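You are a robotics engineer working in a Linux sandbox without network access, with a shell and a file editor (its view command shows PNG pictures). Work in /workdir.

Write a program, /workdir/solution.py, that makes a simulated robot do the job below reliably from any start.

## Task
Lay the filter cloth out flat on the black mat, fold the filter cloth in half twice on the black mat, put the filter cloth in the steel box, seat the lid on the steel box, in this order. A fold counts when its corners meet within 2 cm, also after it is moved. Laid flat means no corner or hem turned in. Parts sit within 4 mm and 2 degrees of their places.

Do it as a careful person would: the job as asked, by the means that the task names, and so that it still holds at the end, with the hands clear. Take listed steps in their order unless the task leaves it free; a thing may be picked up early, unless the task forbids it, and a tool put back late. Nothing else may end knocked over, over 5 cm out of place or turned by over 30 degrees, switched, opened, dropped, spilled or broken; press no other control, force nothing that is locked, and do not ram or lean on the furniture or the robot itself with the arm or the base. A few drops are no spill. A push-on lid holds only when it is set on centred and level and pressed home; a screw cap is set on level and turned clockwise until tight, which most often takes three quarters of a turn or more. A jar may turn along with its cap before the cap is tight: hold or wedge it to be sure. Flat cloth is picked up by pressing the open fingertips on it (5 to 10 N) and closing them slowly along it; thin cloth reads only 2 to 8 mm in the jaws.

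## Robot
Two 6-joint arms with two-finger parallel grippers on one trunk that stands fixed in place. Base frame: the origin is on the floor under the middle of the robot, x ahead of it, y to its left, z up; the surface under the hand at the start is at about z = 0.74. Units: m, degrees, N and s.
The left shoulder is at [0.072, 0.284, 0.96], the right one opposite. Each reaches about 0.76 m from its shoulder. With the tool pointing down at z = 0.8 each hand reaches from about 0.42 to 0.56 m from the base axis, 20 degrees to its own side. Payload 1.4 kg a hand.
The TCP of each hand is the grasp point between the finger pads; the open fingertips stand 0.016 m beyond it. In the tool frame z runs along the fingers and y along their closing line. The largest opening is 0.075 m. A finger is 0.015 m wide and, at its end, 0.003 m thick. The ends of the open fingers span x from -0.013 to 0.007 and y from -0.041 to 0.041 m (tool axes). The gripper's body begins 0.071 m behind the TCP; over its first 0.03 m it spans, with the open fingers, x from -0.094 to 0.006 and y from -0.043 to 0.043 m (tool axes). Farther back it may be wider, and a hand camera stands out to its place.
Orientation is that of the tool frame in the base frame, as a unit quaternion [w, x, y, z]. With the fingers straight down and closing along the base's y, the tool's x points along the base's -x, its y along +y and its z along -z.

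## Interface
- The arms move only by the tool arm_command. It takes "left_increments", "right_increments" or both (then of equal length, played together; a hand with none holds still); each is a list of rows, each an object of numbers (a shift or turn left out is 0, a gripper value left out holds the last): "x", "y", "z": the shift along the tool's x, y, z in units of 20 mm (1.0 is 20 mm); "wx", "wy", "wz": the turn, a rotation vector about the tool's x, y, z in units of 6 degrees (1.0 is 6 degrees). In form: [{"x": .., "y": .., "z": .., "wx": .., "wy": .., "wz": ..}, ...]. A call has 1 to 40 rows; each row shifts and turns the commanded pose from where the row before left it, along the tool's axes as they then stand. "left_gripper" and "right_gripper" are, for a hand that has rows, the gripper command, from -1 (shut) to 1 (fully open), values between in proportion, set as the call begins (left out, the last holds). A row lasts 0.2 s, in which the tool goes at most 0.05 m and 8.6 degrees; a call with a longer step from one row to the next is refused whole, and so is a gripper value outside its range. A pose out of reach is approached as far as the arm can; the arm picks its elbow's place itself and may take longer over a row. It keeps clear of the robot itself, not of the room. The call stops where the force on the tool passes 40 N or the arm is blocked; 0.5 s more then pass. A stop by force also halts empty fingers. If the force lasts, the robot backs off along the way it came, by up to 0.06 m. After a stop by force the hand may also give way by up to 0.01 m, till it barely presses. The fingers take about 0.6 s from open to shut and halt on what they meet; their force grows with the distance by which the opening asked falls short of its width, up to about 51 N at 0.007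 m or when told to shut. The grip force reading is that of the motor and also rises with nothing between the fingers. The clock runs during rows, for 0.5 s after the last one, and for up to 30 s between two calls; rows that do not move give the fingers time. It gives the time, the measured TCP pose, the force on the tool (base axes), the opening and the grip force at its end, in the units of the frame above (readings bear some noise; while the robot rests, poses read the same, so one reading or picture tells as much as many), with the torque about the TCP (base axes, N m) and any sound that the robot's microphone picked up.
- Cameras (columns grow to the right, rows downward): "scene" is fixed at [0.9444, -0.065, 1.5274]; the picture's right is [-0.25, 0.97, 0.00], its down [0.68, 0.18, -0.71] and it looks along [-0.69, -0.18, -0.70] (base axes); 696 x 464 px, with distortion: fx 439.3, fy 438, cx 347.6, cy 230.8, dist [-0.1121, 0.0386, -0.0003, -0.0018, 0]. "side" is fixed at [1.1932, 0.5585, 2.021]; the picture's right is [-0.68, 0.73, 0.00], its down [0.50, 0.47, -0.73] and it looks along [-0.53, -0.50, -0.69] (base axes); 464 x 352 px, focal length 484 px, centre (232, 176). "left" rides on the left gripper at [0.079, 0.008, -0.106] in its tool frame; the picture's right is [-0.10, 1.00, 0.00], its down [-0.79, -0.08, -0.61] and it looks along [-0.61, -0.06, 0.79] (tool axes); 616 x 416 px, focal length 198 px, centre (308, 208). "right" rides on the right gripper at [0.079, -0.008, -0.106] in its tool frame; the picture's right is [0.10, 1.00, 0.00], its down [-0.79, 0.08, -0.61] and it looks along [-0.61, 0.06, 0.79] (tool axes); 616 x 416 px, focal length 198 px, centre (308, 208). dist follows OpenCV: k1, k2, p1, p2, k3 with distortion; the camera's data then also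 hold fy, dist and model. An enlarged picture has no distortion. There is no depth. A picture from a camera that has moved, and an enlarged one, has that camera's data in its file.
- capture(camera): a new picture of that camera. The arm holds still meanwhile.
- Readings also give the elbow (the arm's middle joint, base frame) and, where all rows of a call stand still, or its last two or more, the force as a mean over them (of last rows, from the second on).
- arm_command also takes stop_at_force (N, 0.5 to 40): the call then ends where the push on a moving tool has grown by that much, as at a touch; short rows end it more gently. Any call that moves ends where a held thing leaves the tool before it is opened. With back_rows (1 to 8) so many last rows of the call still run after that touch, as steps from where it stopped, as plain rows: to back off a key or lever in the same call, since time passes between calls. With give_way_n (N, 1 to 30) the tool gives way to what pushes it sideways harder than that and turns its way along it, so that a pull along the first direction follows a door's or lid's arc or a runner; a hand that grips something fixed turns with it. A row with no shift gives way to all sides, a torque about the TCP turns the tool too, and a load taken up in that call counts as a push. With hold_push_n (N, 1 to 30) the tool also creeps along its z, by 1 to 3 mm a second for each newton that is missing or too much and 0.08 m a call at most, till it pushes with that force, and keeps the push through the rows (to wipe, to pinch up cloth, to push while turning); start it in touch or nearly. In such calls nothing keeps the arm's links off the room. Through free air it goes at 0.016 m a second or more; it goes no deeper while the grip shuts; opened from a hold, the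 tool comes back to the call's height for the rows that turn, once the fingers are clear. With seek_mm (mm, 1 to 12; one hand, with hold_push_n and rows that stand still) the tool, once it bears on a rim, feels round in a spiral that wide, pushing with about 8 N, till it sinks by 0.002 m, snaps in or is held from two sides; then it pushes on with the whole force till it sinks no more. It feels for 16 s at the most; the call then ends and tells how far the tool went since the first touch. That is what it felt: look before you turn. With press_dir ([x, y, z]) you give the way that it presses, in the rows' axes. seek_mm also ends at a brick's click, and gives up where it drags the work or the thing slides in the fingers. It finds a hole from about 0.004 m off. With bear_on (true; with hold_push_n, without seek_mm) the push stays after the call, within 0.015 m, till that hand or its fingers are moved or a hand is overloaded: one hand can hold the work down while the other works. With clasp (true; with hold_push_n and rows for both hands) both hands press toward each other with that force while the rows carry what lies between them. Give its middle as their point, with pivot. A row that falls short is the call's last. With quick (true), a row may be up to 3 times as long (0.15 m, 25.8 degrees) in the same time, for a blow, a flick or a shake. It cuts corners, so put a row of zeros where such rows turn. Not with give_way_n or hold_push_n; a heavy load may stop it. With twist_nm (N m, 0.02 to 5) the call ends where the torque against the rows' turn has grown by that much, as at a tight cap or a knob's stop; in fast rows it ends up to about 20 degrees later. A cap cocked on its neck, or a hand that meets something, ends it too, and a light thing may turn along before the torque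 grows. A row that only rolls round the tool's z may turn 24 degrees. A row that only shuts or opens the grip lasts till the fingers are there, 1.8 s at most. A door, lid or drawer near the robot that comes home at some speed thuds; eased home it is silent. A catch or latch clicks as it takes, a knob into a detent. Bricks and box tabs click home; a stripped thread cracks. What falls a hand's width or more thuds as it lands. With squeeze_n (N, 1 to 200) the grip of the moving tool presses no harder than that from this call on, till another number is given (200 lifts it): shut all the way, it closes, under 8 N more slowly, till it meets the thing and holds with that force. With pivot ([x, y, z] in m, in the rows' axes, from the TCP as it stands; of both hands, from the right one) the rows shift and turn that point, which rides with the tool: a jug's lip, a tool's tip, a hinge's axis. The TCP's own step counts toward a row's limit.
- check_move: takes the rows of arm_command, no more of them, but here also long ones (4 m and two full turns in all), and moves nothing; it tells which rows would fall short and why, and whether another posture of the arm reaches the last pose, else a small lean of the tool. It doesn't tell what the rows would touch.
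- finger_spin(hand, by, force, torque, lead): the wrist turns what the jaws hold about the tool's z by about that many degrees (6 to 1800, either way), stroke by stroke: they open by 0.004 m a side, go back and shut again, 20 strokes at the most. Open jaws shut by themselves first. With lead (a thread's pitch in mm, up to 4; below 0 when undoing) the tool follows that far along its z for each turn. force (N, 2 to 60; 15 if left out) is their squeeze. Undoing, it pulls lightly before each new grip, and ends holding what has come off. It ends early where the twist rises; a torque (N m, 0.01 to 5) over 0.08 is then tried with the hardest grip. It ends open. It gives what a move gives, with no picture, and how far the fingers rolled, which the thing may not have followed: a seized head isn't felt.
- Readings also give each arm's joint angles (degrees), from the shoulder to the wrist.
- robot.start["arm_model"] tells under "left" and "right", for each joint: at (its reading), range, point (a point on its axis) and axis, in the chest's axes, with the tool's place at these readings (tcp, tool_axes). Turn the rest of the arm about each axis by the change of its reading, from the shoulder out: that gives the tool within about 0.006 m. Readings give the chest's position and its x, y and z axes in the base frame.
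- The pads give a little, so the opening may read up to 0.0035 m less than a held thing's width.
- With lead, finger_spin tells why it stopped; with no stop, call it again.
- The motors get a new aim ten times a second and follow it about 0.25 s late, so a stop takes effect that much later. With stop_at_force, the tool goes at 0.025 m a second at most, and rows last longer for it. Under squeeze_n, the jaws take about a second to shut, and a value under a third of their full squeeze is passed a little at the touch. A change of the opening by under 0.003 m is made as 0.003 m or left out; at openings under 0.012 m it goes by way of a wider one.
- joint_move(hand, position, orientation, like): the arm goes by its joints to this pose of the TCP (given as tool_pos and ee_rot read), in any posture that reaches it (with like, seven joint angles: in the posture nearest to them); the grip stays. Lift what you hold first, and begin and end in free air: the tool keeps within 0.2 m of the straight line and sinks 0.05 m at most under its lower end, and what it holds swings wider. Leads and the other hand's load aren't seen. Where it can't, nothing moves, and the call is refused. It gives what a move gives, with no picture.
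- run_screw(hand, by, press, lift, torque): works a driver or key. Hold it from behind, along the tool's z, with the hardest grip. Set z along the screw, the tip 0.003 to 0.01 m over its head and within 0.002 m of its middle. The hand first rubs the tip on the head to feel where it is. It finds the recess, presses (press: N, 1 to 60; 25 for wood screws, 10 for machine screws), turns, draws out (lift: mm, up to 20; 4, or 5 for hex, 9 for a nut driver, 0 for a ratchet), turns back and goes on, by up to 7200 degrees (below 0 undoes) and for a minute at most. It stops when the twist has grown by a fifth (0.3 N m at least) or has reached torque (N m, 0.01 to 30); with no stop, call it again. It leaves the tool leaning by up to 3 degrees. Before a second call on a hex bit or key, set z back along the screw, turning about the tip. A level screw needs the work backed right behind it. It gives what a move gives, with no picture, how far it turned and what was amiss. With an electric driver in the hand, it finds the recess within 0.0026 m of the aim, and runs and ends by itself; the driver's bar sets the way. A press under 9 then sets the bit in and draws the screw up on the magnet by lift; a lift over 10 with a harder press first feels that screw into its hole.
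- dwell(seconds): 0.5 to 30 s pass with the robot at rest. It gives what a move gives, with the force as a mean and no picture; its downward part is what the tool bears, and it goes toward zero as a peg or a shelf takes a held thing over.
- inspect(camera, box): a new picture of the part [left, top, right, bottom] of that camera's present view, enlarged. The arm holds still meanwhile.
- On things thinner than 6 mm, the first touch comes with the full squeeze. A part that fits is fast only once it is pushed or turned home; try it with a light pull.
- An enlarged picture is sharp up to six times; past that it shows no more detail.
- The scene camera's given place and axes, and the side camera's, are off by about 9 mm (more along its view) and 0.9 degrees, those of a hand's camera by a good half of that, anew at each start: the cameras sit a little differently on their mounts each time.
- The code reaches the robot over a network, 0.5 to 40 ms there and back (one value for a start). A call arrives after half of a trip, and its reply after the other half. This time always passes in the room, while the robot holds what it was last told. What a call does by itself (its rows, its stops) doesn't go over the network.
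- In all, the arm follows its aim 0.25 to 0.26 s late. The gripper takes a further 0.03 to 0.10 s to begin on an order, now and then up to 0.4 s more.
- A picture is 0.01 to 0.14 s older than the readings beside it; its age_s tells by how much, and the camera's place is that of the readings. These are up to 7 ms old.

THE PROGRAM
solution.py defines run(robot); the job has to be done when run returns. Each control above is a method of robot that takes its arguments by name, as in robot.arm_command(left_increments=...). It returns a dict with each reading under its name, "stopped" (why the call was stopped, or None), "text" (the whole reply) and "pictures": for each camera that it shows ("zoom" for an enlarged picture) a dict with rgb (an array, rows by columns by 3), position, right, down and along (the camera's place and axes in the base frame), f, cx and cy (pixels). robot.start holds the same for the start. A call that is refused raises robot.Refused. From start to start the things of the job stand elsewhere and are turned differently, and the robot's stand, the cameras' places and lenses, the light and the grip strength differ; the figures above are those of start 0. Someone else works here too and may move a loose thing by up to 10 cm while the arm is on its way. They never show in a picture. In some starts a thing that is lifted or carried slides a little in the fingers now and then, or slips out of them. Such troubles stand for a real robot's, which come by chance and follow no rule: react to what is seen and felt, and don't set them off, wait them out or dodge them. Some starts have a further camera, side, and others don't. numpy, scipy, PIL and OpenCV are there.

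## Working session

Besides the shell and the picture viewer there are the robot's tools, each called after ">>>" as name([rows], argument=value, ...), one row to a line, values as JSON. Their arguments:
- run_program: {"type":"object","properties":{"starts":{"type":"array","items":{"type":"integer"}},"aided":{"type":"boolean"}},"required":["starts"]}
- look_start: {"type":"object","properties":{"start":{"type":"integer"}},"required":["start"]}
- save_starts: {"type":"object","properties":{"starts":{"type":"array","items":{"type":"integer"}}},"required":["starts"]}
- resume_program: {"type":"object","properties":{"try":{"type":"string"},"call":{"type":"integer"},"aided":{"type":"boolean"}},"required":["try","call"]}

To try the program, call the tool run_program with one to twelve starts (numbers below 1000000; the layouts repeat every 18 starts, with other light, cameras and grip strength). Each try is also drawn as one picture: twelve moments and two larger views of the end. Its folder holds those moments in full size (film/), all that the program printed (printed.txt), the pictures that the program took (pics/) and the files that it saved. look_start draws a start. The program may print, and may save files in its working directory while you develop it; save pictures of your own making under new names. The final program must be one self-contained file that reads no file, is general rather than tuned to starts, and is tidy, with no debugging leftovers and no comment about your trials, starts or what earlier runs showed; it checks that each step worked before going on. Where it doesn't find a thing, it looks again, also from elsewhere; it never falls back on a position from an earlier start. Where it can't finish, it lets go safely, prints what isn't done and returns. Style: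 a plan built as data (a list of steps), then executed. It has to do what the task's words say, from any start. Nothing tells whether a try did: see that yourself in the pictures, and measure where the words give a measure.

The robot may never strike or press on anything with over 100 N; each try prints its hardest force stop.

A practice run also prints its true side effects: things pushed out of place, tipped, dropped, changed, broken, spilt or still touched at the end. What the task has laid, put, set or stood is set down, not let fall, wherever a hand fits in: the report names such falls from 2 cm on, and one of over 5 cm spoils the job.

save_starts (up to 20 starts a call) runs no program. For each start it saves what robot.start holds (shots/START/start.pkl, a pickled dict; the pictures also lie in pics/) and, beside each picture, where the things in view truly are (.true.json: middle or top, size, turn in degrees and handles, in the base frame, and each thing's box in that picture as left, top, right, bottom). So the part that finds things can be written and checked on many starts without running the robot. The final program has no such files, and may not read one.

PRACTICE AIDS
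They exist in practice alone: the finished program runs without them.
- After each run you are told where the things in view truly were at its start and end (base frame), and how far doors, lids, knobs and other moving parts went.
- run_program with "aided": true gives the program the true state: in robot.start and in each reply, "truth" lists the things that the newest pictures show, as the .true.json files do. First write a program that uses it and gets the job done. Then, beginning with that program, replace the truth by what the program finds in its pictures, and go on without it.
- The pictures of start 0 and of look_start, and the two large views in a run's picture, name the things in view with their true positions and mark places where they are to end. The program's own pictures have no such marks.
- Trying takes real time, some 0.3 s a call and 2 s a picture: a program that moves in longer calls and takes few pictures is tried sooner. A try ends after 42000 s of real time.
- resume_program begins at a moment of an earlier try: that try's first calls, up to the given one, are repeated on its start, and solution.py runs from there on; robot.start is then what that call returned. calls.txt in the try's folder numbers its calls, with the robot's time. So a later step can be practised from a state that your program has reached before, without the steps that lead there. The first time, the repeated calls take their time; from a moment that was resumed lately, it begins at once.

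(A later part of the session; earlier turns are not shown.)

```bash
cd /workdir; cat src/g_cloth_hands.py src/h_cloth_steps.py
```

```text
# ---------------------------------------------------------------- handling the cloth

CLOTH_SIDE = 0.305
LAYER = 0.001
SCOOP_OPENING = 0.04
SCOOP_MARGIN = 0.006
SCOOP_DEPTH = 0.022
HOVER = 0.09
HOLDING = 0.0011


def carry_axes(hand, tip, facing, least=0.0):
    """Axes as upright as the arm can hold them at this place, facing as nearly as the wrist allows."""
    way = hand.outward(tip)
    best = (-np.inf,)
    for tilt in np.arange(least, rad(95), rad(3)):
        roll = np.clip(facing - way, JOINT_LOW[5], JOINT_HIGH[5])
        for _ in range(3):
            axes = grip_axes(way + roll, tilt, way)
            q = hand.joints(tip, axes)
            roll -= q[5] - np.clip(q[5], JOINT_LOW[5] + rad(4), JOINT_HIGH[5] - rad(4))
        if joint_room(q) > rad(3):
            return axes
        best = max(best, (joint_room(q), axes), key=lambda option: option[0])
    return best[1]


def carry_pose(hand, xy, height, facing, least=0.0):
    return at(xy, height), carry_axes(hand, at(xy, height), facing, least)


def facing_of(hand):
    """The facing that the hand would have if it were stood upright."""
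    return hand.outward(hand.balls()[12]) + hand.q[5]


def watch_pose(hand, xy):
    """A pose high by the shoulder from which the hand's camera sees this place clear of the fingers."""
    way, far = hand.outward(xy), norm(xy - hand.foot[:2])
    tilt = np.clip(np.arctan2(far - 0.13, 0.45) - rad(8), rad(12), rad(45))
    return carry_pose(hand, hand.foot[:2] + 0.24 * direction(way), 0.33, way, tilt)


def look_round(rig, xy, margin):
    """Enlarged pictures of this place from all cameras, with both hands out of the way."""
    rig.swing({hand: watch_pose(hand, xy) for hand in rig.hands})
    return (rig.fixed_views([at(xy)], margin)
            + [rig.zoom(rig.look(hand.name), [at(xy)], margin) for hand in rig.hands])


class Scoop:
    """A grasp in which one finger sweeps over the mat and turns the cloth's edge up against the other."""

    def __init__(self, hand, xy, inward, facing, layers, pointed):
        self.hand, self.xy, self.inward, self.layers, self.pointed = hand, xy, inward, layers, pointed
        self.facing = hand.outward(xy) + wrap(facing - hand.outward(xy))
        self.middle = xy + inward * (SCOOP_OPENING / 2 - SCOOP_MARGIN)
        lean = turn(-np.r_[left_of(inward), 0] * layers * LAYER / SCOOP_OPENING)
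        for self.tilt in rad(np.arange(0, 43, 2)):
            self.axes = lean @ grip_axes(facing, self.tilt)
            self.q = hand.joints(at(self.middle), self.axes)
            self.possible = joint_room(self.q) > rad(3)
            if self.possible:
                break
        self.balls, self.cost = hand.balls(self.q), (self.tilt / rad(30)) ** 2

    def pose(self, height):
        return at(self.middle, height + 0.005 * np.sin(self.tilt) + self.layers * LAYER / 2), self.axes

    def hover(self):
        tip = at(self.middle, HOVER)
        for tilt in self.tilt + rad(np.arange(0, 20, 2)):
            if joint_room(self.hand.joints(tip, grip_axes(self.facing, tilt))) > rad(1):
                break
        return tip, grip_axes(self.facing, tilt)

    def aimed(self, outline):
        """This scoop, put right by an outline seen from close by; None if its place is not in that."""
        if not len(outline.points):
            return None
        places = [outline.points[outline.nearest(self.xy)]]
        if self.pointed:
            places = [c.xy for c in outline.corners() if c.inward @ self.inward > 0.3] + places
        xy = next((xy for xy in sorted(places[:-1], key=lambda xy: norm(xy - self.xy)) + places[-1:]
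                   if norm(xy - self.xy) < 0.02), None)
        return None if xy is None else Scoop(self.hand, xy, self.inward, self.facing, self.layers, self.pointed)


def scoop_options(rig, hand, xy, inward, layers=1, pointed=True):
    """The scoops of this corner or edge that the hand can make, the easiest first."""
    options = []
    for swing in rad([0, 15, -15, 30, -30] if pointed else [0, 12, -12]):
        for side in (1, -1):
            way = heading(inward) + swing
            scoop = Scoop(hand, xy, direction(way), way + side * np.pi / 2, layers, pointed)
            if scoop.possible and rig.plate_gap(scoop.balls[-10:]) > 0.015:
                scoop.cost += (swing / rad(25)) ** 2
                options.append(scoop)
    return sorted(options, key=lambda scoop: scoop.cost)


def take(rig, scoops, force=7.0):
    """Look closely, press the open fingers down and shut them slowly; True once all the hands hold cloth."""
    for _ in range(3):
        hands = [scoop.hand for scoop in scoops]
        rig.line({s.hand: [s.hover()] for s in scoops}, speed=0.25, openings=dict.fromkeys(hands, SCOOP_OPENING))
        scoops = [s.aimed(cloth_outline([rig.look(s.hand.name)])) for s in scoops]
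        if None in scoops:
            return False
        rig.line({s.hand: [s.pose(0.015)] for s in scoops}, rows=3)
        rig.line({s.hand: [s.pose(-0.003)] for s in scoops}, speed=0.04)
        rig.play({hand: [hand.goal] for hand in hands}, loads={hand: hand.bearing(-force * UP) for hand in hands})
        note(*[f'press {s.hand.name} {(s.xy * 1e3).round()} in {np.degrees(heading(s.inward)):.0f} face {np.degrees(s.facing):.0f} tilt {np.degrees(s.tilt):.0f} z{(s.hand.tip[2] - MAT_Z) * 1e3:.1f} along {(s.hand.tip[:2] - s.middle) @ s.inward * 1e3:.0f} lean {np.degrees(s.hand.pose()[1][2, 1] * np.sign(s.axes[:2, 1] @ s.inward)):.1f} F{s.hand.force[2]:.0f} |' for s in scoops])
        rig.grip(dict.fromkeys(hands, 0.0), rows=5, squeeze_n=30)
        rig.line({s.hand: [s.pose(0.012)] for s in scoops}, speed=0.1)
        note('  widths', np.array([hand.width * 10 for hand in hands]))
        scoops = [scoop for scoop in scoops if scoop.hand.width < HOLDING]
        if not scoops:
            return True
    return False


def let_go(rig, outwards):
    """Open the fingers and draw them away from the cloth, each hand along its own way."""
    rig.grip(dict.fromkeys(outwards, 0.03), rows=2)
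    routes = {}
    for hand, way in outwards.items():
        tip, axes = hand.pose()
        routes[hand] = [(tip + np.r_[0.015 * way, 0.02], axes),
                        carry_pose(hand, tip[:2] + 0.02 * way, max(HOVER, tip[2] - MAT_Z), facing_of(hand))]
    rig.line(routes, speed=0.12)


def put_down(rig):
    """Lower whatever the hands still hold to just over the mat, and let it go."""
    hands = [hand for hand in rig.hands if hand.opening == 0]
    holding = [hand for hand in hands if hand.width > HOLDING]
    if holding:
        rig.line({hand: [carry_pose(hand, np.clip(hand.tip[:2], -0.15, 0.15), 0.04, facing_of(hand))]
                  for hand in holding}, speed=0.15)
    if hands:
        let_go(rig, {hand: -direction(hand.outward(hand.tip)) for hand in hands})


# ---------------------------------------------------------------- spreading and folding

class Site:
    """Where the cloth is to lie: its middle, and the way that leads from its near hem to its far one."""

    def __init__(self, middle, ahead):
        self.middle, self.ahead, self.left = np.array(middle), direction(ahead), left_of(direction(ahead))

    def xy(self, ahead, left=0.0):
        return self.middle + ahead * self.ahead + left * self.left


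def choose_site(rig):
    near = max(-0.2, rig.left.foot[0] / 2 + rig.right.foot[0] / 2 + 0.22)
    return Site((near + CLOTH_SIDE / 2, 0.035), 0.0)


def side_of(hand):
    return 1 if hand.name == 'left' else -1


def facings_along(scoop, toward, site):
    """The facings that keep the hem to the other hand untwisted while the cloth hangs, and when it lies ahead."""
    side = side_of(scoop.hand)
    angle = wrap(heading(scoop.inward) - heading(toward))
    hanging = scoop.facing + wrap(heading(-side * site.left) - heading(toward)) + np.sign(angle) * np.pi / 2 - angle
    return hanging, hanging - side * np.pi / 4


def twist_cost(scoop, toward, site):
    """How far the wrist would fall short of those facings."""
    places = (site.xy(0.2, side_of(scoop.hand) * 0.14), site.xy(-0.15, side_of(scoop.hand) * 0.14))
    rolls = [facing - scoop.hand.outward(xy) for facing, xy in zip(facings_along(scoop, toward, site), places)]
    return sum((max(abs(roll) - rad(112), 0) / rad(60)) ** 2 for roll in rolls)


def best_pair(rig, site, corners, limit=np.inf):
    """The cheapest scoops of two corners, by the left hand and the right, that keep the arms apart."""
    choices = []
    for hand, corner, other in zip(rig.hands, corners, corners[::-1]):
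        options = scoop_options(rig, hand, corner.xy, corner.inward)
        choices.append([(s.cost + min(twist_cost(s, other.xy - corner.xy, site), 2.5), s) for s in options])
    pairs = sorted(((a + b, s, t) for a, s in choices[0] for b, t in choices[1]), key=lambda pair: pair[0])
    return next(((cost, [s, t]) for cost, s, t in pairs if cost < limit and gap_between(s.balls, t.balls) > 0.015),
                (np.inf, None))


def choose_hem(rig, site, outline, handled):
    """Scoops for the two pointed places of the outline that most likely span a whole hem."""
    def corner_cost(corner):
        return min(corner.doubt, 12) / 4 + 1.5 * (corner.doubt > 2 and any(norm(corner.xy - xy) < 0.06 for xy in handled))

    pairs = [(corner_cost(a) + corner_cost(b) + abs(norm(a.xy - b.xy) - CLOTH_SIDE) / 0.04
              + min(outline.bulge(a.xy, b.xy) / 0.03, 2), a, b)
             for a, b in permutations(outline.corners(), 2)
             if norm(a.xy - b.xy) > 0.13 and unit(a.xy - b.xy) @ site.left > -0.35]
    best = (np.inf, None)
    for cost, *corners in sorted(pairs, key=lambda pair: pair[0]):
        extra, scoops = best_pair(rig, site, corners, 2 * (best[0] - cost)) if cost < best[0] else (0, None)
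        if scoops:
            best = (cost + extra / 2, scoops)
    note('hem cost', float(best[0]))
    return best[1]


def trail_out(rig, site, outline):
    """Hang the cloth by one corner and trail it over the mat, which brings its other corners out."""
    hand = rig.left
    options = [(corner.doubt / 3 + scoop.cost, scoop) for corner in outline.corners()
               for scoop in scoop_options(rig, hand, corner.xy, corner.inward)[:1]]
    if not options or not take(rig, [min(options, key=lambda option: option[0])[1]]):
        return []
    facing, start, end = hand.outward(site.middle), site.xy(0.14, -0.17), site.xy(-0.13, 0.2)
    rise = [carry_pose(hand, (hand.tip[:2] + start) / 2, 0.28, facing_of(hand)), carry_pose(hand, start, 0.46, facing)]
    fall = [carry_pose(hand, start + share * (end - start), height, facing)
            for share, height in ((0.14, 0.39), (0.8, 0.09), (1, 0.012))]
    if rig.line({hand: rise}, speed=0.25) and rig.line({hand: fall}, speed=0.18):
        let_go(rig, {hand: unit(end - start)})
    return [end]


def hang_and_lay(rig, site, scoops):
    """Lift the cloth by two places, draw it taut, and lay it out by drawing it toward the robot."""
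    left, right = rig.hands
    facings = {s.hand: (facing_of(s.hand),) + facings_along(s, t.xy - s.xy, site) for s, t in (scoops, scoops[::-1])}
    middle, across = (left.tip + right.tip)[:2] / 2, (left.tip - right.tip)[:2]
    swing, span = wrap(heading(site.left) - heading(across)), norm(across)
    front = SCOOP_DEPTH * 0.7 - CLOTH_SIDE / 2
    top = site.xy(front + 0.36)

    def lead(stops, **options):
        return rig.line({hand: [carry_pose(hand, xy + side_of(hand) * width / 2 * way, height,
                                           np.interp(phase, (0, 1, 2), facings[hand]))
                                for xy, way, width, height, phase in stops] for hand in rig.hands}, **options)

    if not lead([(middle + share ** 2 * (top - middle), direction(heading(across) + share * swing), 0.92 * span,
                  0.02 + 0.33 * share ** 0.7, share) for share in (0.25, 0.5, 0.75, 1)], speed=0.22):
        return []
    for _ in range(8):
        span = norm(left.tip - right.tip)
        if not lead([(top, site.left, span + 0.03, 0.35, 1)], speed=0.05):
            return []
        if norm(left.tip - right.tip) < span + 0.018:
            break
    span = norm(left.tip - right.tip)
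    note('taut', float(span), 'facings', *[np.degrees(f).round() / 1e3 for f in facings.values()])
    rig.fixed_views([at(top, 0.35), at(top)], 0.15)
    if not lead([(site.xy(front + ahead), site.left, span - slack, height, phase) for ahead, height, slack, phase in (
            (0.31, 0.3, 0, 1), (0.2, 0.19, 0.003, 1.3), (0.11, 0.09, 0.006, 1.7), (0.05, 0.03, 0.008, 2),
            (0, 0.009, 0.008, 2))], speed=0.16):
        return []
    places = [hand.tip[:2] for hand in rig.hands]
    note('laid', left.tip, right.tip)
    rig.fixed_views([left.tip, right.tip], 0.05)
    let_go(rig, {hand: unit(side_of(hand) * site.left - site.ahead) for hand in rig.hands})
    return places


def lies_flat(outline, site):
    """Whether the outline is the whole square, on the mat, with no corner or hem turned in."""
    quad = outline.quad(site.ahead)
    if quad is None:
        return False
    sides = [(a.xy, b.xy) for a, b in zip(quad, quad[1:] + quad[:1])]
    note('quad', np.array([c.xy for c in quad]), 'sides', np.array([norm(a - b) for a, b in sides]), 'bulge', np.array([outline.bulge(a, b) for a, b in sides]), 'blunt', np.array([c.blunt for c in quad]), 'angle', [round(np.degrees(c.angle)) for c in quad])
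    return (outline.area > 0.93 * CLOTH_SIDE ** 2
            and all(c.blunt < 0.004 and abs(c.angle - np.pi / 2) < rad(20) and (np.abs(c.xy) < MAT_HALF + 0.005).all()
                    for c in quad)
            and all(norm(a - b) > CLOTH_SIDE - 0.018 and outline.bulge(a, b) < 0.012 for a, b in sides))


def see_cloth(rig, xy, margin):
    outline = cloth_outline(look_round(rig, np.array(xy), margin))
    stage(f'area {outline.area:.4f} {[((c.xy * 1e3).round().astype(int).tolist(), round(c.doubt)) for c in outline.corners()]}')
    return outline


def spread_cloth(rig, site, rounds=5):
    outline = see_cloth(rig, (-0.06, 0.2), 0.25)
    handled = trail_out(rig, site, outline)
    for attempt in range(rounds + 1):
        put_down(rig)
        outline = see_cloth(rig, (0.0, 0.04), 0.24)
        if lies_flat(outline, site):
            return outline
        if attempt == rounds:
            break
        scoops = choose_hem(rig, site, outline, handled)
        if scoops is None:
            handled = trail_out(rig, site, outline)
        elif take(rig, scoops):
            handled = hang_and_lay(rig, site, scoops)
    raise Failed('the cloth does not lie flat')


FOLD_ARC = ((0.12, 0.16), (0.35, 0.36), (0.5, 0.41), (0.65, 0.36), (0.85, 0.17), (0.96, 0.04), (1, 0))


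def fold_over(rig, ends, lowest):
    """Carry what the hands hold over in an arc, each to its end: a place, a facing and the way off the cloth."""
    routes = {}
    for hand, (end, facing, _) in ends.items():
        start, first = hand.tip[:2], facing_of(hand)
        routes[hand] = [carry_pose(hand, start + share * (end - start), lowest + rise * norm(end - start),
                                   first + min(share / 0.85, 1) * (facing - first)) for share, rise in FOLD_ARC]
    if not rig.line(routes, speed=0.12):
        return False
    rig.settle(list(ends))
    note('folded', *[hand.tip for hand in ends], 'for', *[end[0] for end in ends.values()], [round(np.degrees(facing_of(h))) for h in ends])
    rig.fixed_views([hand.tip for hand in ends], 0.08)
    let_go(rig, {hand: end[2] for hand, end in ends.items()})
    return True


def fold_far_to_near(rig, site, outline):
    near_left, far_left, far_right, near_right = outline.quad(site.ahead)
    scoops = best_pair(rig, site, (far_left, far_right))[1]
    if scoops is None or not take(rig, scoops):
        raise Failed('the far corners cannot be taken')
    ends = {s.hand: (goal.xy + SCOOP_DEPTH * goal.inward, facings_along(s, t.xy - s.xy, site)[1], -goal.inward)
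            for s, t, goal in zip(scoops, scoops[::-1], (near_left, near_right))}
    fold_over(rig, ends, 0.011)
    put_down(rig)
    return see_cloth(rig, site.xy(-0.07), 0.18)


def fold_left_to_right(rig, site, outline):
    near_left, far_left, far_right, near_right = (corner.xy for corner in outline.quad(site.ahead))
    start, goal = (near_left + far_left) / 2, (near_right + far_right) / 2
    inward = left_of(unit(near_left - far_left))
    outward = left_of(unit(near_right - far_right))
    scoop = scoop_options(rig, rig.left, start, inward, 2, False)[0]
    if not take(rig, [scoop]):
        raise Failed('the side cannot be taken')
    facing = scoop.facing + wrap(heading(outward) - heading(inward))
    fold_over(rig, {scoop.hand: (goal - SCOOP_DEPTH * outward, facing, outward)}, 0.013)
    put_down(rig)
    return see_cloth(rig, site.xy(-0.07, -0.07), 0.13)


def box_cloth(rig, site, outline, box):
    hand = rig.right
    near_left, far_left, far_right, near_right = (corner.xy for corner in outline.quad(site.ahead))
    inward = -left_of(unit(near_right - far_right))
    scoop = scoop_options(rig, hand, (near_right + far_right) / 2, inward, 4, False)[0]
    if not take(rig, [scoop]):
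        raise Failed('the folded cloth cannot be taken')
    way = np.array([0.0, -1.0])
    facing = scoop.facing + wrap(heading(-way) - heading(scoop.inward))
    end = box + way * (CLOTH_SIDE / 4 - SCOOP_DEPTH)
    start = hand.tip[:2]
    rig.line({hand: [carry_pose(hand, start + 0.05 * inward, 0.09, scoop.facing),
                     carry_pose(hand, start + 0.06 * inward, 0.23, facing),
                     carry_pose(hand, end - 0.13 * way, 0.23, facing)]}, speed=0.15)
    rig.fixed_views([hand.tip, at(box)], 0.1)
    rig.line({hand: [carry_pose(hand, end - back * way, height, facing)
                     for back, height in ((0.125, 0.15), (0.07, 0.075), (0.025, 0.03), (0, 0.016))]}, speed=0.1)
    rig.fixed_views([at(box)], 0.12)
    let_go(rig, {hand: 0.3 * way})
    look_round(rig, box, 0.13)
    stage('boxed')
```

```bash
cd /workdir; cat src/b_pictures.py src/c_survey.py src/e_setup.py
```

```text
# ---------------------------------------------------------------- pictures

WOOD_TINT = np.array([0.225, 0.33])
CLOTH_TINT = np.array([0.06, 0.18])
GRIPPER_TINT = np.array([0.035, 0.035])
GRIPPER_OUTLINE = np.array([[-0.36, -0.22], [-0.86, 0.40], [-0.62, 0.85], [-0.45, 1.1], [0.45, 1.1],
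                            [0.62, 0.85], [0.86, 0.40], [0.36, -0.22]])


class View:
    """One picture with its lens and its camera's pose in the mat frame."""

    def __init__(self, camera, data):
        self.camera, self.rgb = camera, data['rgb']
        self.focal = np.array([data['f'], data.get('fy', data['f'])])
        self.centre = np.array([data['cx'], data['cy']])
        self.lens = np.array(data.get('dist', np.zeros(5)), float)
        self.read_place = np.array(data['position'], float)
        self.read_axes = Rotation.from_matrix(np.column_stack([data['right'], data['down'], data['along']])).as_matrix()
        self.place, self.axes = self.read_place, self.read_axes
        self.white = np.zeros(2)
        self.q, self.hidden = None, np.zeros(self.rgb.shape[:2], bool)
        self.logs = np.log(cv2.GaussianBlur(self.rgb.astype(np.float32), (0, 0), 0.8) + 4)

    def project(self, points, pose=None):
        place, axes = pose or (self.place, self.axes)
        local = (np.asarray(points, float) - place) @ axes
        flat = local[..., :2] / np.maximum(local[..., 2:], 1e-3)
        if self.lens.any():
            k1, k2, p1, p2, k3 = self.lens
            x, y = flat[..., 0], flat[..., 1]
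            r2 = np.minimum(x * x + y * y, 2.0)
            gain = 1 + k1 * r2 + k2 * r2 ** 2 + k3 * r2 ** 3
            flat = np.stack([x * gain + 2 * p1 * x * y + p2 * (r2 + 2 * x * x),
                             y * gain + p1 * (r2 + 2 * y * y) + 2 * p2 * x * y], -1)
        return flat * self.focal + self.centre

    def rays(self, pixels):
        pixels = np.asarray(pixels, float)
        flat = (pixels - self.centre) / self.focal
        if self.lens.any():
            flat = cv2.undistortPoints(flat.reshape(-1, 1, 2), np.eye(3), self.lens).reshape(flat.shape)
        return unit(np.concatenate([flat, np.ones_like(flat[..., :1])], -1) @ self.axes.T)

    def on_plane(self, pixels, z=MAT_Z):
        rays = self.rays(pixels)
        return self.place + rays * (z - self.place[2]) / np.minimum(rays[..., 2:], -1e-3)

    def inside(self, pixels, margin=1):
        height, width = self.rgb.shape[:2]
        return ((pixels > margin) & (pixels < np.array([width, height]) - margin)).all(-1)

    def sample(self, image, pixels):
        return map_coordinates(image, [pixels[..., 1] - 0.5, pixels[..., 0] - 0.5], order=1, mode='nearest')

    def tint(self):
        """Log colour ratios red/green and green/blue, free of the camera's colour cast."""
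        return self.logs[..., :2] - self.logs[..., 1:] - self.white.astype(np.float32)

    def wood(self):
        tint = self.tint()
        return (tint[..., 0] > 0.145) & (tint[..., 1] > 0.22) & (tint[..., 0] < 0.36) & (tint[..., 1] < 0.5)

    def grey(self):
        return (np.abs(self.tint() - 0.015) < 0.085).all(-1)

    def clear_of_gripper(self):
        """False where a hand camera may see its own gripper."""
        mask = np.ones(self.rgb.shape[:2], np.uint8)
        if self.q is not None:
            cv2.fillPoly(mask, [np.int32(GRIPPER_OUTLINE * self.focal + self.centre)], 0)
        return mask > 0


class Grid:
    """A raster on a level plane; rows run along x and columns along y."""

    def __init__(self, low, high, step):
        self.low, self.step = np.array(low, float), step
        self.xy = np.stack(np.meshgrid(*[np.arange(a, b, step) for a, b in zip(low, high)], indexing='ij'), -1)

    def cell(self, xy):
        return (np.asarray(xy)[..., :2] - self.low) / self.step

    def place(self, cell):
        return self.low + np.asarray(cell) * self.step

    def draw(self, view, image, z=MAT_Z, outside=0.0):
        """The image as it would look from straight above, were all of it at height z."""
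        points = np.concatenate([self.xy, np.full_like(self.xy[..., :1], z)], -1)
        pixels = (view.project(points) - 0.5).astype(np.float32)
        return cv2.remap(image.astype(np.float32), pixels[..., 0], pixels[..., 1], cv2.INTER_LINEAR,
                         borderValue=(outside,) * 3)

    def read(self, image, xy):
        cell = self.cell(xy)
        return map_coordinates(image.astype(np.float32), [cell[..., 0], cell[..., 1]], order=1, mode='nearest')


def find_mat(view):
    """The mat's middle and turn in the base frame, and the camera's colour cast."""
    grid = Grid((-0.5, -1.2), (1.4, 1.0), 0.01)
    tints = grid.draw(view, view.tint(), outside=-9)[45:135, 50:180].reshape(-1, 2)
    counts, a, b = np.histogram2d(*tints.T, bins=30, range=[[0.05, 0.45], [0.15, 0.55]])
    i, j = np.unravel_index(cv2.GaussianBlur(counts, (0, 0), 1).argmax(), counts.shape)
    view.white = view.white + np.array([a[i:i + 2].mean(), b[j:j + 2].mean()]) - WOOD_TINT
    wood = view.wood()
    dark = view.grey() & (view.logs[..., 1] < np.median(view.logs[..., 1][wood]) - 0.4)
    wood, dark = grid.draw(view, wood), grid.draw(view, dark)
    best = (-np.inf,)
    for angle in rad(np.arange(-80, 81, 2.5)):
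        xy = Grid((-0.62, -0.62), (0.625, 0.625), 0.01).xy @ about_z(angle)[:2, :2]
        beyond = (xy @ SIDE_NORMALS[:, :2].T - TABLE_SIDES).max(-1)
        mat = (np.abs(xy) < MAT_HALF).all(-1)
        wood_shape = ((beyond < 0) & ~mat) * 1.0 - 2.0 * mat - 1.0 * ((beyond > 0.02) & (beyond < 0.08))
        score = (cv2.matchTemplate(wood, np.float32(wood_shape), cv2.TM_CCORR)
                 + cv2.matchTemplate(dark, np.float32(mat), cv2.TM_CCORR))
        cell = np.unravel_index(score.argmax(), score.shape)
        if score[cell] > best[0]:
            best = (score[cell], grid.place(np.array(cell) + 62), angle)
    if best[0] < 2000:
        return None
    return best[1], best[2]


def measure_white(view):
    """Set the view's colour cast from what it shows of the mat and the table; False if too little."""
    xy = Grid((-0.24, -0.45), (0.35, 0.45), 0.01).xy.reshape(-1, 2)
    pixels = view.project(np.c_[xy, np.full(len(xy), MAT_Z)])
    seen = view.inside(pixels)
    xy, (columns, rows) = xy[seen], pixels[seen].astype(int).T
    tint, clear = view.tint()[rows, columns], view.clear_of_gripper()[rows, columns]
    on_mat = (np.abs(xy) < MAT_HALF - 0.02).all(1) & view.grey()[rows, columns] & clear
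    on_wood = (np.abs(xy) > MAT_HALF + 0.02).any(1) & view.wood()[rows, columns]
    casts = np.vstack([tint[on_mat], tint[on_wood] - WOOD_TINT])
    if len(casts) < 150:
        return False
    view.white = view.white + np.median(casts, 0)
    return True


def find_sides(view, reach, table):
    """Points on the sides of the mat (0-3) and the table (4-7), each with its pixel and normal."""
    redness = np.exp(view.logs[..., 0] - view.white[0]) - np.exp(view.logs[..., 2] + view.white[1])
    wood, grey = view.wood().astype(np.float32), view.grey().astype(np.float32)
    clear = view.clear_of_gripper().astype(np.float32)
    steps = np.arange(-reach - 4, reach + 4.1, 0.5)
    found = []
    for side in range(8):
        sides, z = (np.tile(MAT_HALF, 2), MAT_Z) if side < 4 else (table, MAT_Z - 0.002)
        outward, along = SIDE_NORMALS[side % 4], SIDE_NORMALS[(side + 1) % 4]
        if side >= 4 and view.place @ outward > sides[side % 4] - 0.01:
            continue
        spots = np.linspace(0.015 - sides[(side + 3) % 4], sides[(side + 1) % 4] - 0.015, 32)
        points = outward * sides[side % 4] + spots[:, None] * along + z * UP
        pixels = view.project(points)
        normals = left_of(unit(view.project(points + 1e-3 * along) - pixels))
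        to_wood = view.project(points + 1e-3 * outward * (1 if side < 4 else -1)) - pixels
        normals *= np.sign((to_wood * normals).sum(1))[:, None]
        lines = pixels[:, None] + steps[:, None] * normals[:, None]
        value, is_wood, is_grey, usable = (view.sample(image, lines) for image in (redness, wood, grey, clear))
        usable = usable * view.inside(lines)
        fit = is_wood[:, 14:] * is_grey[:, :-14] * usable[:, 14:] * usable[:, :-14]
        rise = (value[:, 8:-6] - value[:, 6:-8]) * (fit > 0.7) / (1 + (steps[7:-7] / reach) ** 2)
        for i in np.flatnonzero((rise.max(1) > 2) & ((points - view.place) @ view.axes[:, 2] > 0.05)):
            k = rise[i].argmax() + 7
            ramp = value[i, k - 5:k + 6]
            if ramp[-1] - ramp[0] > 15:
                offset = steps[k - 5] + 0.5 * (((ramp[-1] - ramp) / (ramp[-1] - ramp[0])).sum() - 0.5)
                found.append(np.r_[side, points[i], pixels[i] + offset * normals[i], normals[i]])
    return np.array(found).reshape(-1, 8)


# ---------------------------------------------------------------- self-calibration

FINGER_ENDS = np.array([[0.005, -0.039, 0.016], [0.005, 0.039, 0.016]])
HANDS = ('left', 'right')


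def robust_fit(residuals, covariance, guess, noise):
    """Most likely parameters under a Gaussian prior round zero and heavy-tailed residuals."""
    prior, x = np.linalg.inv(covariance), guess.copy()
    start = residuals(x)
    slopes = np.array([(residuals(x + 1e-5 * e) - start) / 1e-5 for e in np.eye(len(x))]).T
    for _ in range(8):
        error = residuals(x)
        weight = 1 / (noise ** 2 + (1.4 * error) ** 2)
        information = prior + (slopes.T * weight) @ slopes
        x = x - np.linalg.solve(information, prior @ x + (slopes.T * weight) @ error)
    return x, np.linalg.inv(information)


class Survey:
    """A Kalman estimate of how the stand, the cameras and the joints truly sit, learnt from pictures."""

    def __init__(self, start, mat_middle, mat_turn):
        stand = np.r_[-about_z(-mat_turn)[:2, :2] @ mat_middle, -mat_turn]
        camera = [0.007] * 3 + [rad(0.7)] * 3
        arm = [rad(1.5)] * 6 + [0.002] * 3 + [rad(0.8)] * 3 + [0.004] * 3 + [rad(0.5)] * 3
        parts = [('stand', stand, [0.03, 0.03, rad(3)]), ('table', TABLE_SIDES, [0.008] * 4),
                 ('scene', np.zeros(6), camera), ('side', np.zeros(6), camera),
                 ('left', np.zeros(18), arm), ('right', np.zeros(18), arm)]
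        ends = np.cumsum([len(mean) for _, mean, _ in parts])
        self.part = {name: np.arange(end - len(mean), end) for (name, mean, _), end in zip(parts, ends)}
        self.x = np.concatenate([mean for _, mean, _ in parts])
        self.covariance = np.diag(np.concatenate([spread for _, _, spread in parts]) ** 2)
        self.foot, self.mount, self.white, self.fixed = {}, {}, {}, {}
        chest = np.array(start['chest position'])
        for name in HANDS:
            model, view = start['arm_model'][name], View(name, start['pictures'][name])
            axes = Rotation.from_matrix(np.transpose(model['tool_axes'])).as_matrix()
            self.foot[name] = chest + np.r_[model['point'][0][:2], 0]
            self.mount[name] = (axes.T @ (view.read_place - chest - model['tcp']), axes.T @ view.read_axes)
            body = view.tint()[int(0.92 * len(view.rgb)):, int(view.centre[0]) - 25:int(view.centre[0]) + 25]
            self.white[name] = np.median(body.reshape(-1, 2), 0) - GRIPPER_TINT

    def stand(self, x=None):
        tx, ty, angle = (self.x if x is None else x)[self.part['stand']]
        return np.array([tx, ty, 0]), about_z(angle)

    def foot_pose(self, name, x=None):
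        x = self.x if x is None else x
        shift, swing = self.stand(x)
        own = x[self.part[name]]
        return shift + swing @ (self.foot[name] + own[6:9]), swing @ turn(own[9:12])

    def tool_pose(self, name, q, x=None):
        x = self.x if x is None else x
        foot, lean = self.foot_pose(name, x)
        tcp, axes = chain(q + x[self.part[name]][:6])[3:]
        return foot + lean @ tcp, lean @ axes

    def joints_for(self, name, tcp, axes):
        foot, lean = self.foot_pose(name)
        return solve_chain(lean.T @ (tcp - foot), lean.T @ axes) - self.x[self.part[name]][:6]

    def mount_pose(self, name, x=None):
        own = (self.x if x is None else x)[self.part[name]]
        return self.mount[name][0] + own[12:15], turn(own[15:18]) @ self.mount[name][1]

    def camera_pose(self, view, x):
        if view.q is None:
            shift, swing = self.stand(x)
            own = x[self.part[view.camera]]
            return shift + swing @ (view.read_place + own[:3]), swing @ turn(own[3:]) @ view.read_axes
        tcp, axes = self.tool_pose(view.camera, view.q, x)
        place, camera_axes = self.mount_pose(view.camera, x)
        return tcp + axes @ place, axes @ camera_axes

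    def view(self, camera, data):
        view = View(camera, data)
        view.white = self.white.get(camera, np.zeros(2))
        if camera in HANDS:
            place, camera_axes = self.mount[camera]
            axes = view.read_axes @ camera_axes.T
            view.q = solve_chain(view.read_place - axes @ place - self.foot[camera], axes)
        view.place, view.axes = self.camera_pose(view, self.x)
        return view

    def slopes(self, function, names):
        """How a function of the estimate changes with the named parts of it."""
        slopes = np.zeros((len(function(self.x)), len(self.x)))
        for i in np.concatenate([self.part[name] for name in names]):
            step = np.eye(len(self.x))[i] * 1e-5
            slopes[:, i] = (function(self.x + step) - function(self.x - step)) / 2e-5
        return slopes

    def absorb(self, slopes, before, change, after):
        """Take in that a linear function of the estimate, spread as before, proved to be change, spread as after."""
        gain = self.covariance @ slopes.T @ np.linalg.inv(before)
        self.x = self.x + gain @ change
        self.covariance = self.covariance - gain @ (before - after) @ gain.T

    def register(self, view):
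        """Fit the view's pose to the sides of the mat and the table, and learn from it."""
        place, axes, table = view.place, view.axes, self.x[self.part['table']]

        def deviation(x):
            other_place, other_axes = self.camera_pose(view, x)
            return np.r_[other_place - place, turn_vector(other_axes @ axes.T), x[self.part['table']] - table]

        def pose(change):
            return place + change[:3], turn(change[3:6]) @ axes

        slopes = self.slopes(deviation, ('stand', 'table', view.camera))
        play = [0.0002] * 3 + [rad(0.01)] * 3 if view.q is None else [0.0012] * 3 + [rad(0.2)] * 3
        before = slopes @ self.covariance @ slopes.T + np.diag(np.r_[play, [0.001] * 4] ** 2)
        spread = np.sqrt(before.diagonal())
        widest = np.clip(2.5 * view.focal[0] * (spread[:3].max() / (place[2] - MAT_Z) + spread[3:6].max()), 6, 26)
        change = np.zeros(10)
        for reach in (widest, widest / 2.5, 3):
            view.place, view.axes = pose(change)
            found = find_sides(view, round(reach), table + change[6:])
            if len(found) < 15:
                view.place, view.axes = place, axes
                return False
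            side, found_at = found[:, 0].astype(int), change[6:].copy()

            def residuals(trial):
                moved = ((side >= 4) * (trial[6:] - found_at)[side % 4])[:, None] * SIDE_NORMALS[side % 4]
                return ((view.project(found[:, 1:4] + moved, pose(trial)) - found[:, 4:6]) * found[:, 6:]).sum(1)

            change, after = robust_fit(residuals, before, change, max(reach / 5, 0.8))
        if np.median(np.abs(residuals(change))) > 0.7 or change @ np.linalg.solve(before, change) > 45:
            view.place, view.axes = place, axes
            return False
        self.absorb(slopes, before, change, after)
        view.place, view.axes = pose(change)
        return True

    def register_fingers(self, name, views):
        """Learn where a hand's camera sits from the open fingers, which stay dark in every view."""
        view = views[0]
        bright = np.max([v.logs[..., 1] for v in views], 0)

        def ends(x):
            return view.project(FINGER_ENDS, self.mount_pose(name, x)).ravel()

        seen = []
        for u, v in ends(self.x).reshape(2, 2).astype(int):
            patch = cv2.resize(np.exp(bright[v - 20:v + 40, u - 24:u + 24]), None, fx=4, fy=4,
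                               interpolation=cv2.INTER_CUBIC)
            dark, light = np.percentile(patch[160:], 10), np.median(patch[:80])
            _, labels, stats, _ = cv2.connectedComponentsWithStats(np.uint8(patch < 0.55 * dark + 0.45 * light))
            if light < 1.6 * dark or len(stats) < 2:
                return False
            rows, columns = np.nonzero(labels == 1 + stats[1:, cv2.CC_STAT_AREA].argmax())
            if rows.min() == 0:
                return False
            seen += [u - 24 + (columns[rows < rows.min() + 6].mean() + 0.5) / 4, v - 20 + rows.min() / 4 - 0.5]
        slopes, noise = self.slopes(ends, (name,)), np.eye(4) * 0.8 ** 2
        before = slopes @ self.covariance @ slopes.T
        share = before @ np.linalg.inv(before + noise)
        surprise = seen - ends(self.x)
        if surprise @ np.linalg.solve(before + noise, surprise) > 30:
            return False
        self.absorb(slopes, before, share @ surprise, before - share @ before)
        return True


# ---------------------------------------------------------------- getting ready

def start_survey(robot):
    """Find the mat and fit the fixed cameras to it."""
    pictures = dict(robot.start['pictures'])
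    fixed = [name for name in ('scene', 'side') if name in pictures]
    for camera in fixed * 3:
        view = View(camera, pictures[camera])
        mat = find_mat(view)
        if mat is not None:
            break
        pictures[camera] = robot.capture(camera=camera)['pictures'][camera]
    else:
        raise Failed('the mat is not in view')
    survey = Survey(robot.start, *mat)
    survey.white[camera] = view.white
    for camera in fixed:
        view = survey.view(camera, pictures[camera])
        measure_white(view)
        survey.register(view)
        measure_white(view)
        survey.white[camera] = view.white
        survey.fixed[camera] = pictures[camera]
    return survey


def survey_poses(hand):
    """Poses high over the table from which the hand's camera sees the sides of the mat."""
    middle = hand.outward((0, 0))
    inward = -1 if hand.name == 'left' else 1
    poses = []
    for swing, reach, height, tilt, roll in ((-18, 0.33, 0.27, 8, 25), (-12, 0.42, 0.20, 12, -20),
                                             (-25, 0.47, 0.16, 20, 60), (-22, 0.40, 0.25, 42, 0)):
        way = middle + inward * rad(swing)
        poses.append((at(hand.foot[:2] + reach * direction(way), height),
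                      grip_axes(way + inward * rad(roll), rad(tilt), way)))
    return poses


def learn_arms(rig):
    """Show each hand's camera the mat from several poses."""
    views = {hand: [] for hand in rig.hands}
    for poses in zip(*[survey_poses(hand) for hand in rig.hands]):
        rig.swing(dict(zip(rig.hands, poses)))
        for hand in rig.hands:
            view = rig.look(hand.name)
            if view.registered and measure_white(view):
                rig.survey.white[hand.name] = view.white
            views[hand].append(view)
    for hand in rig.hands:
        rig.survey.register_fingers(hand.name, views[hand])
```

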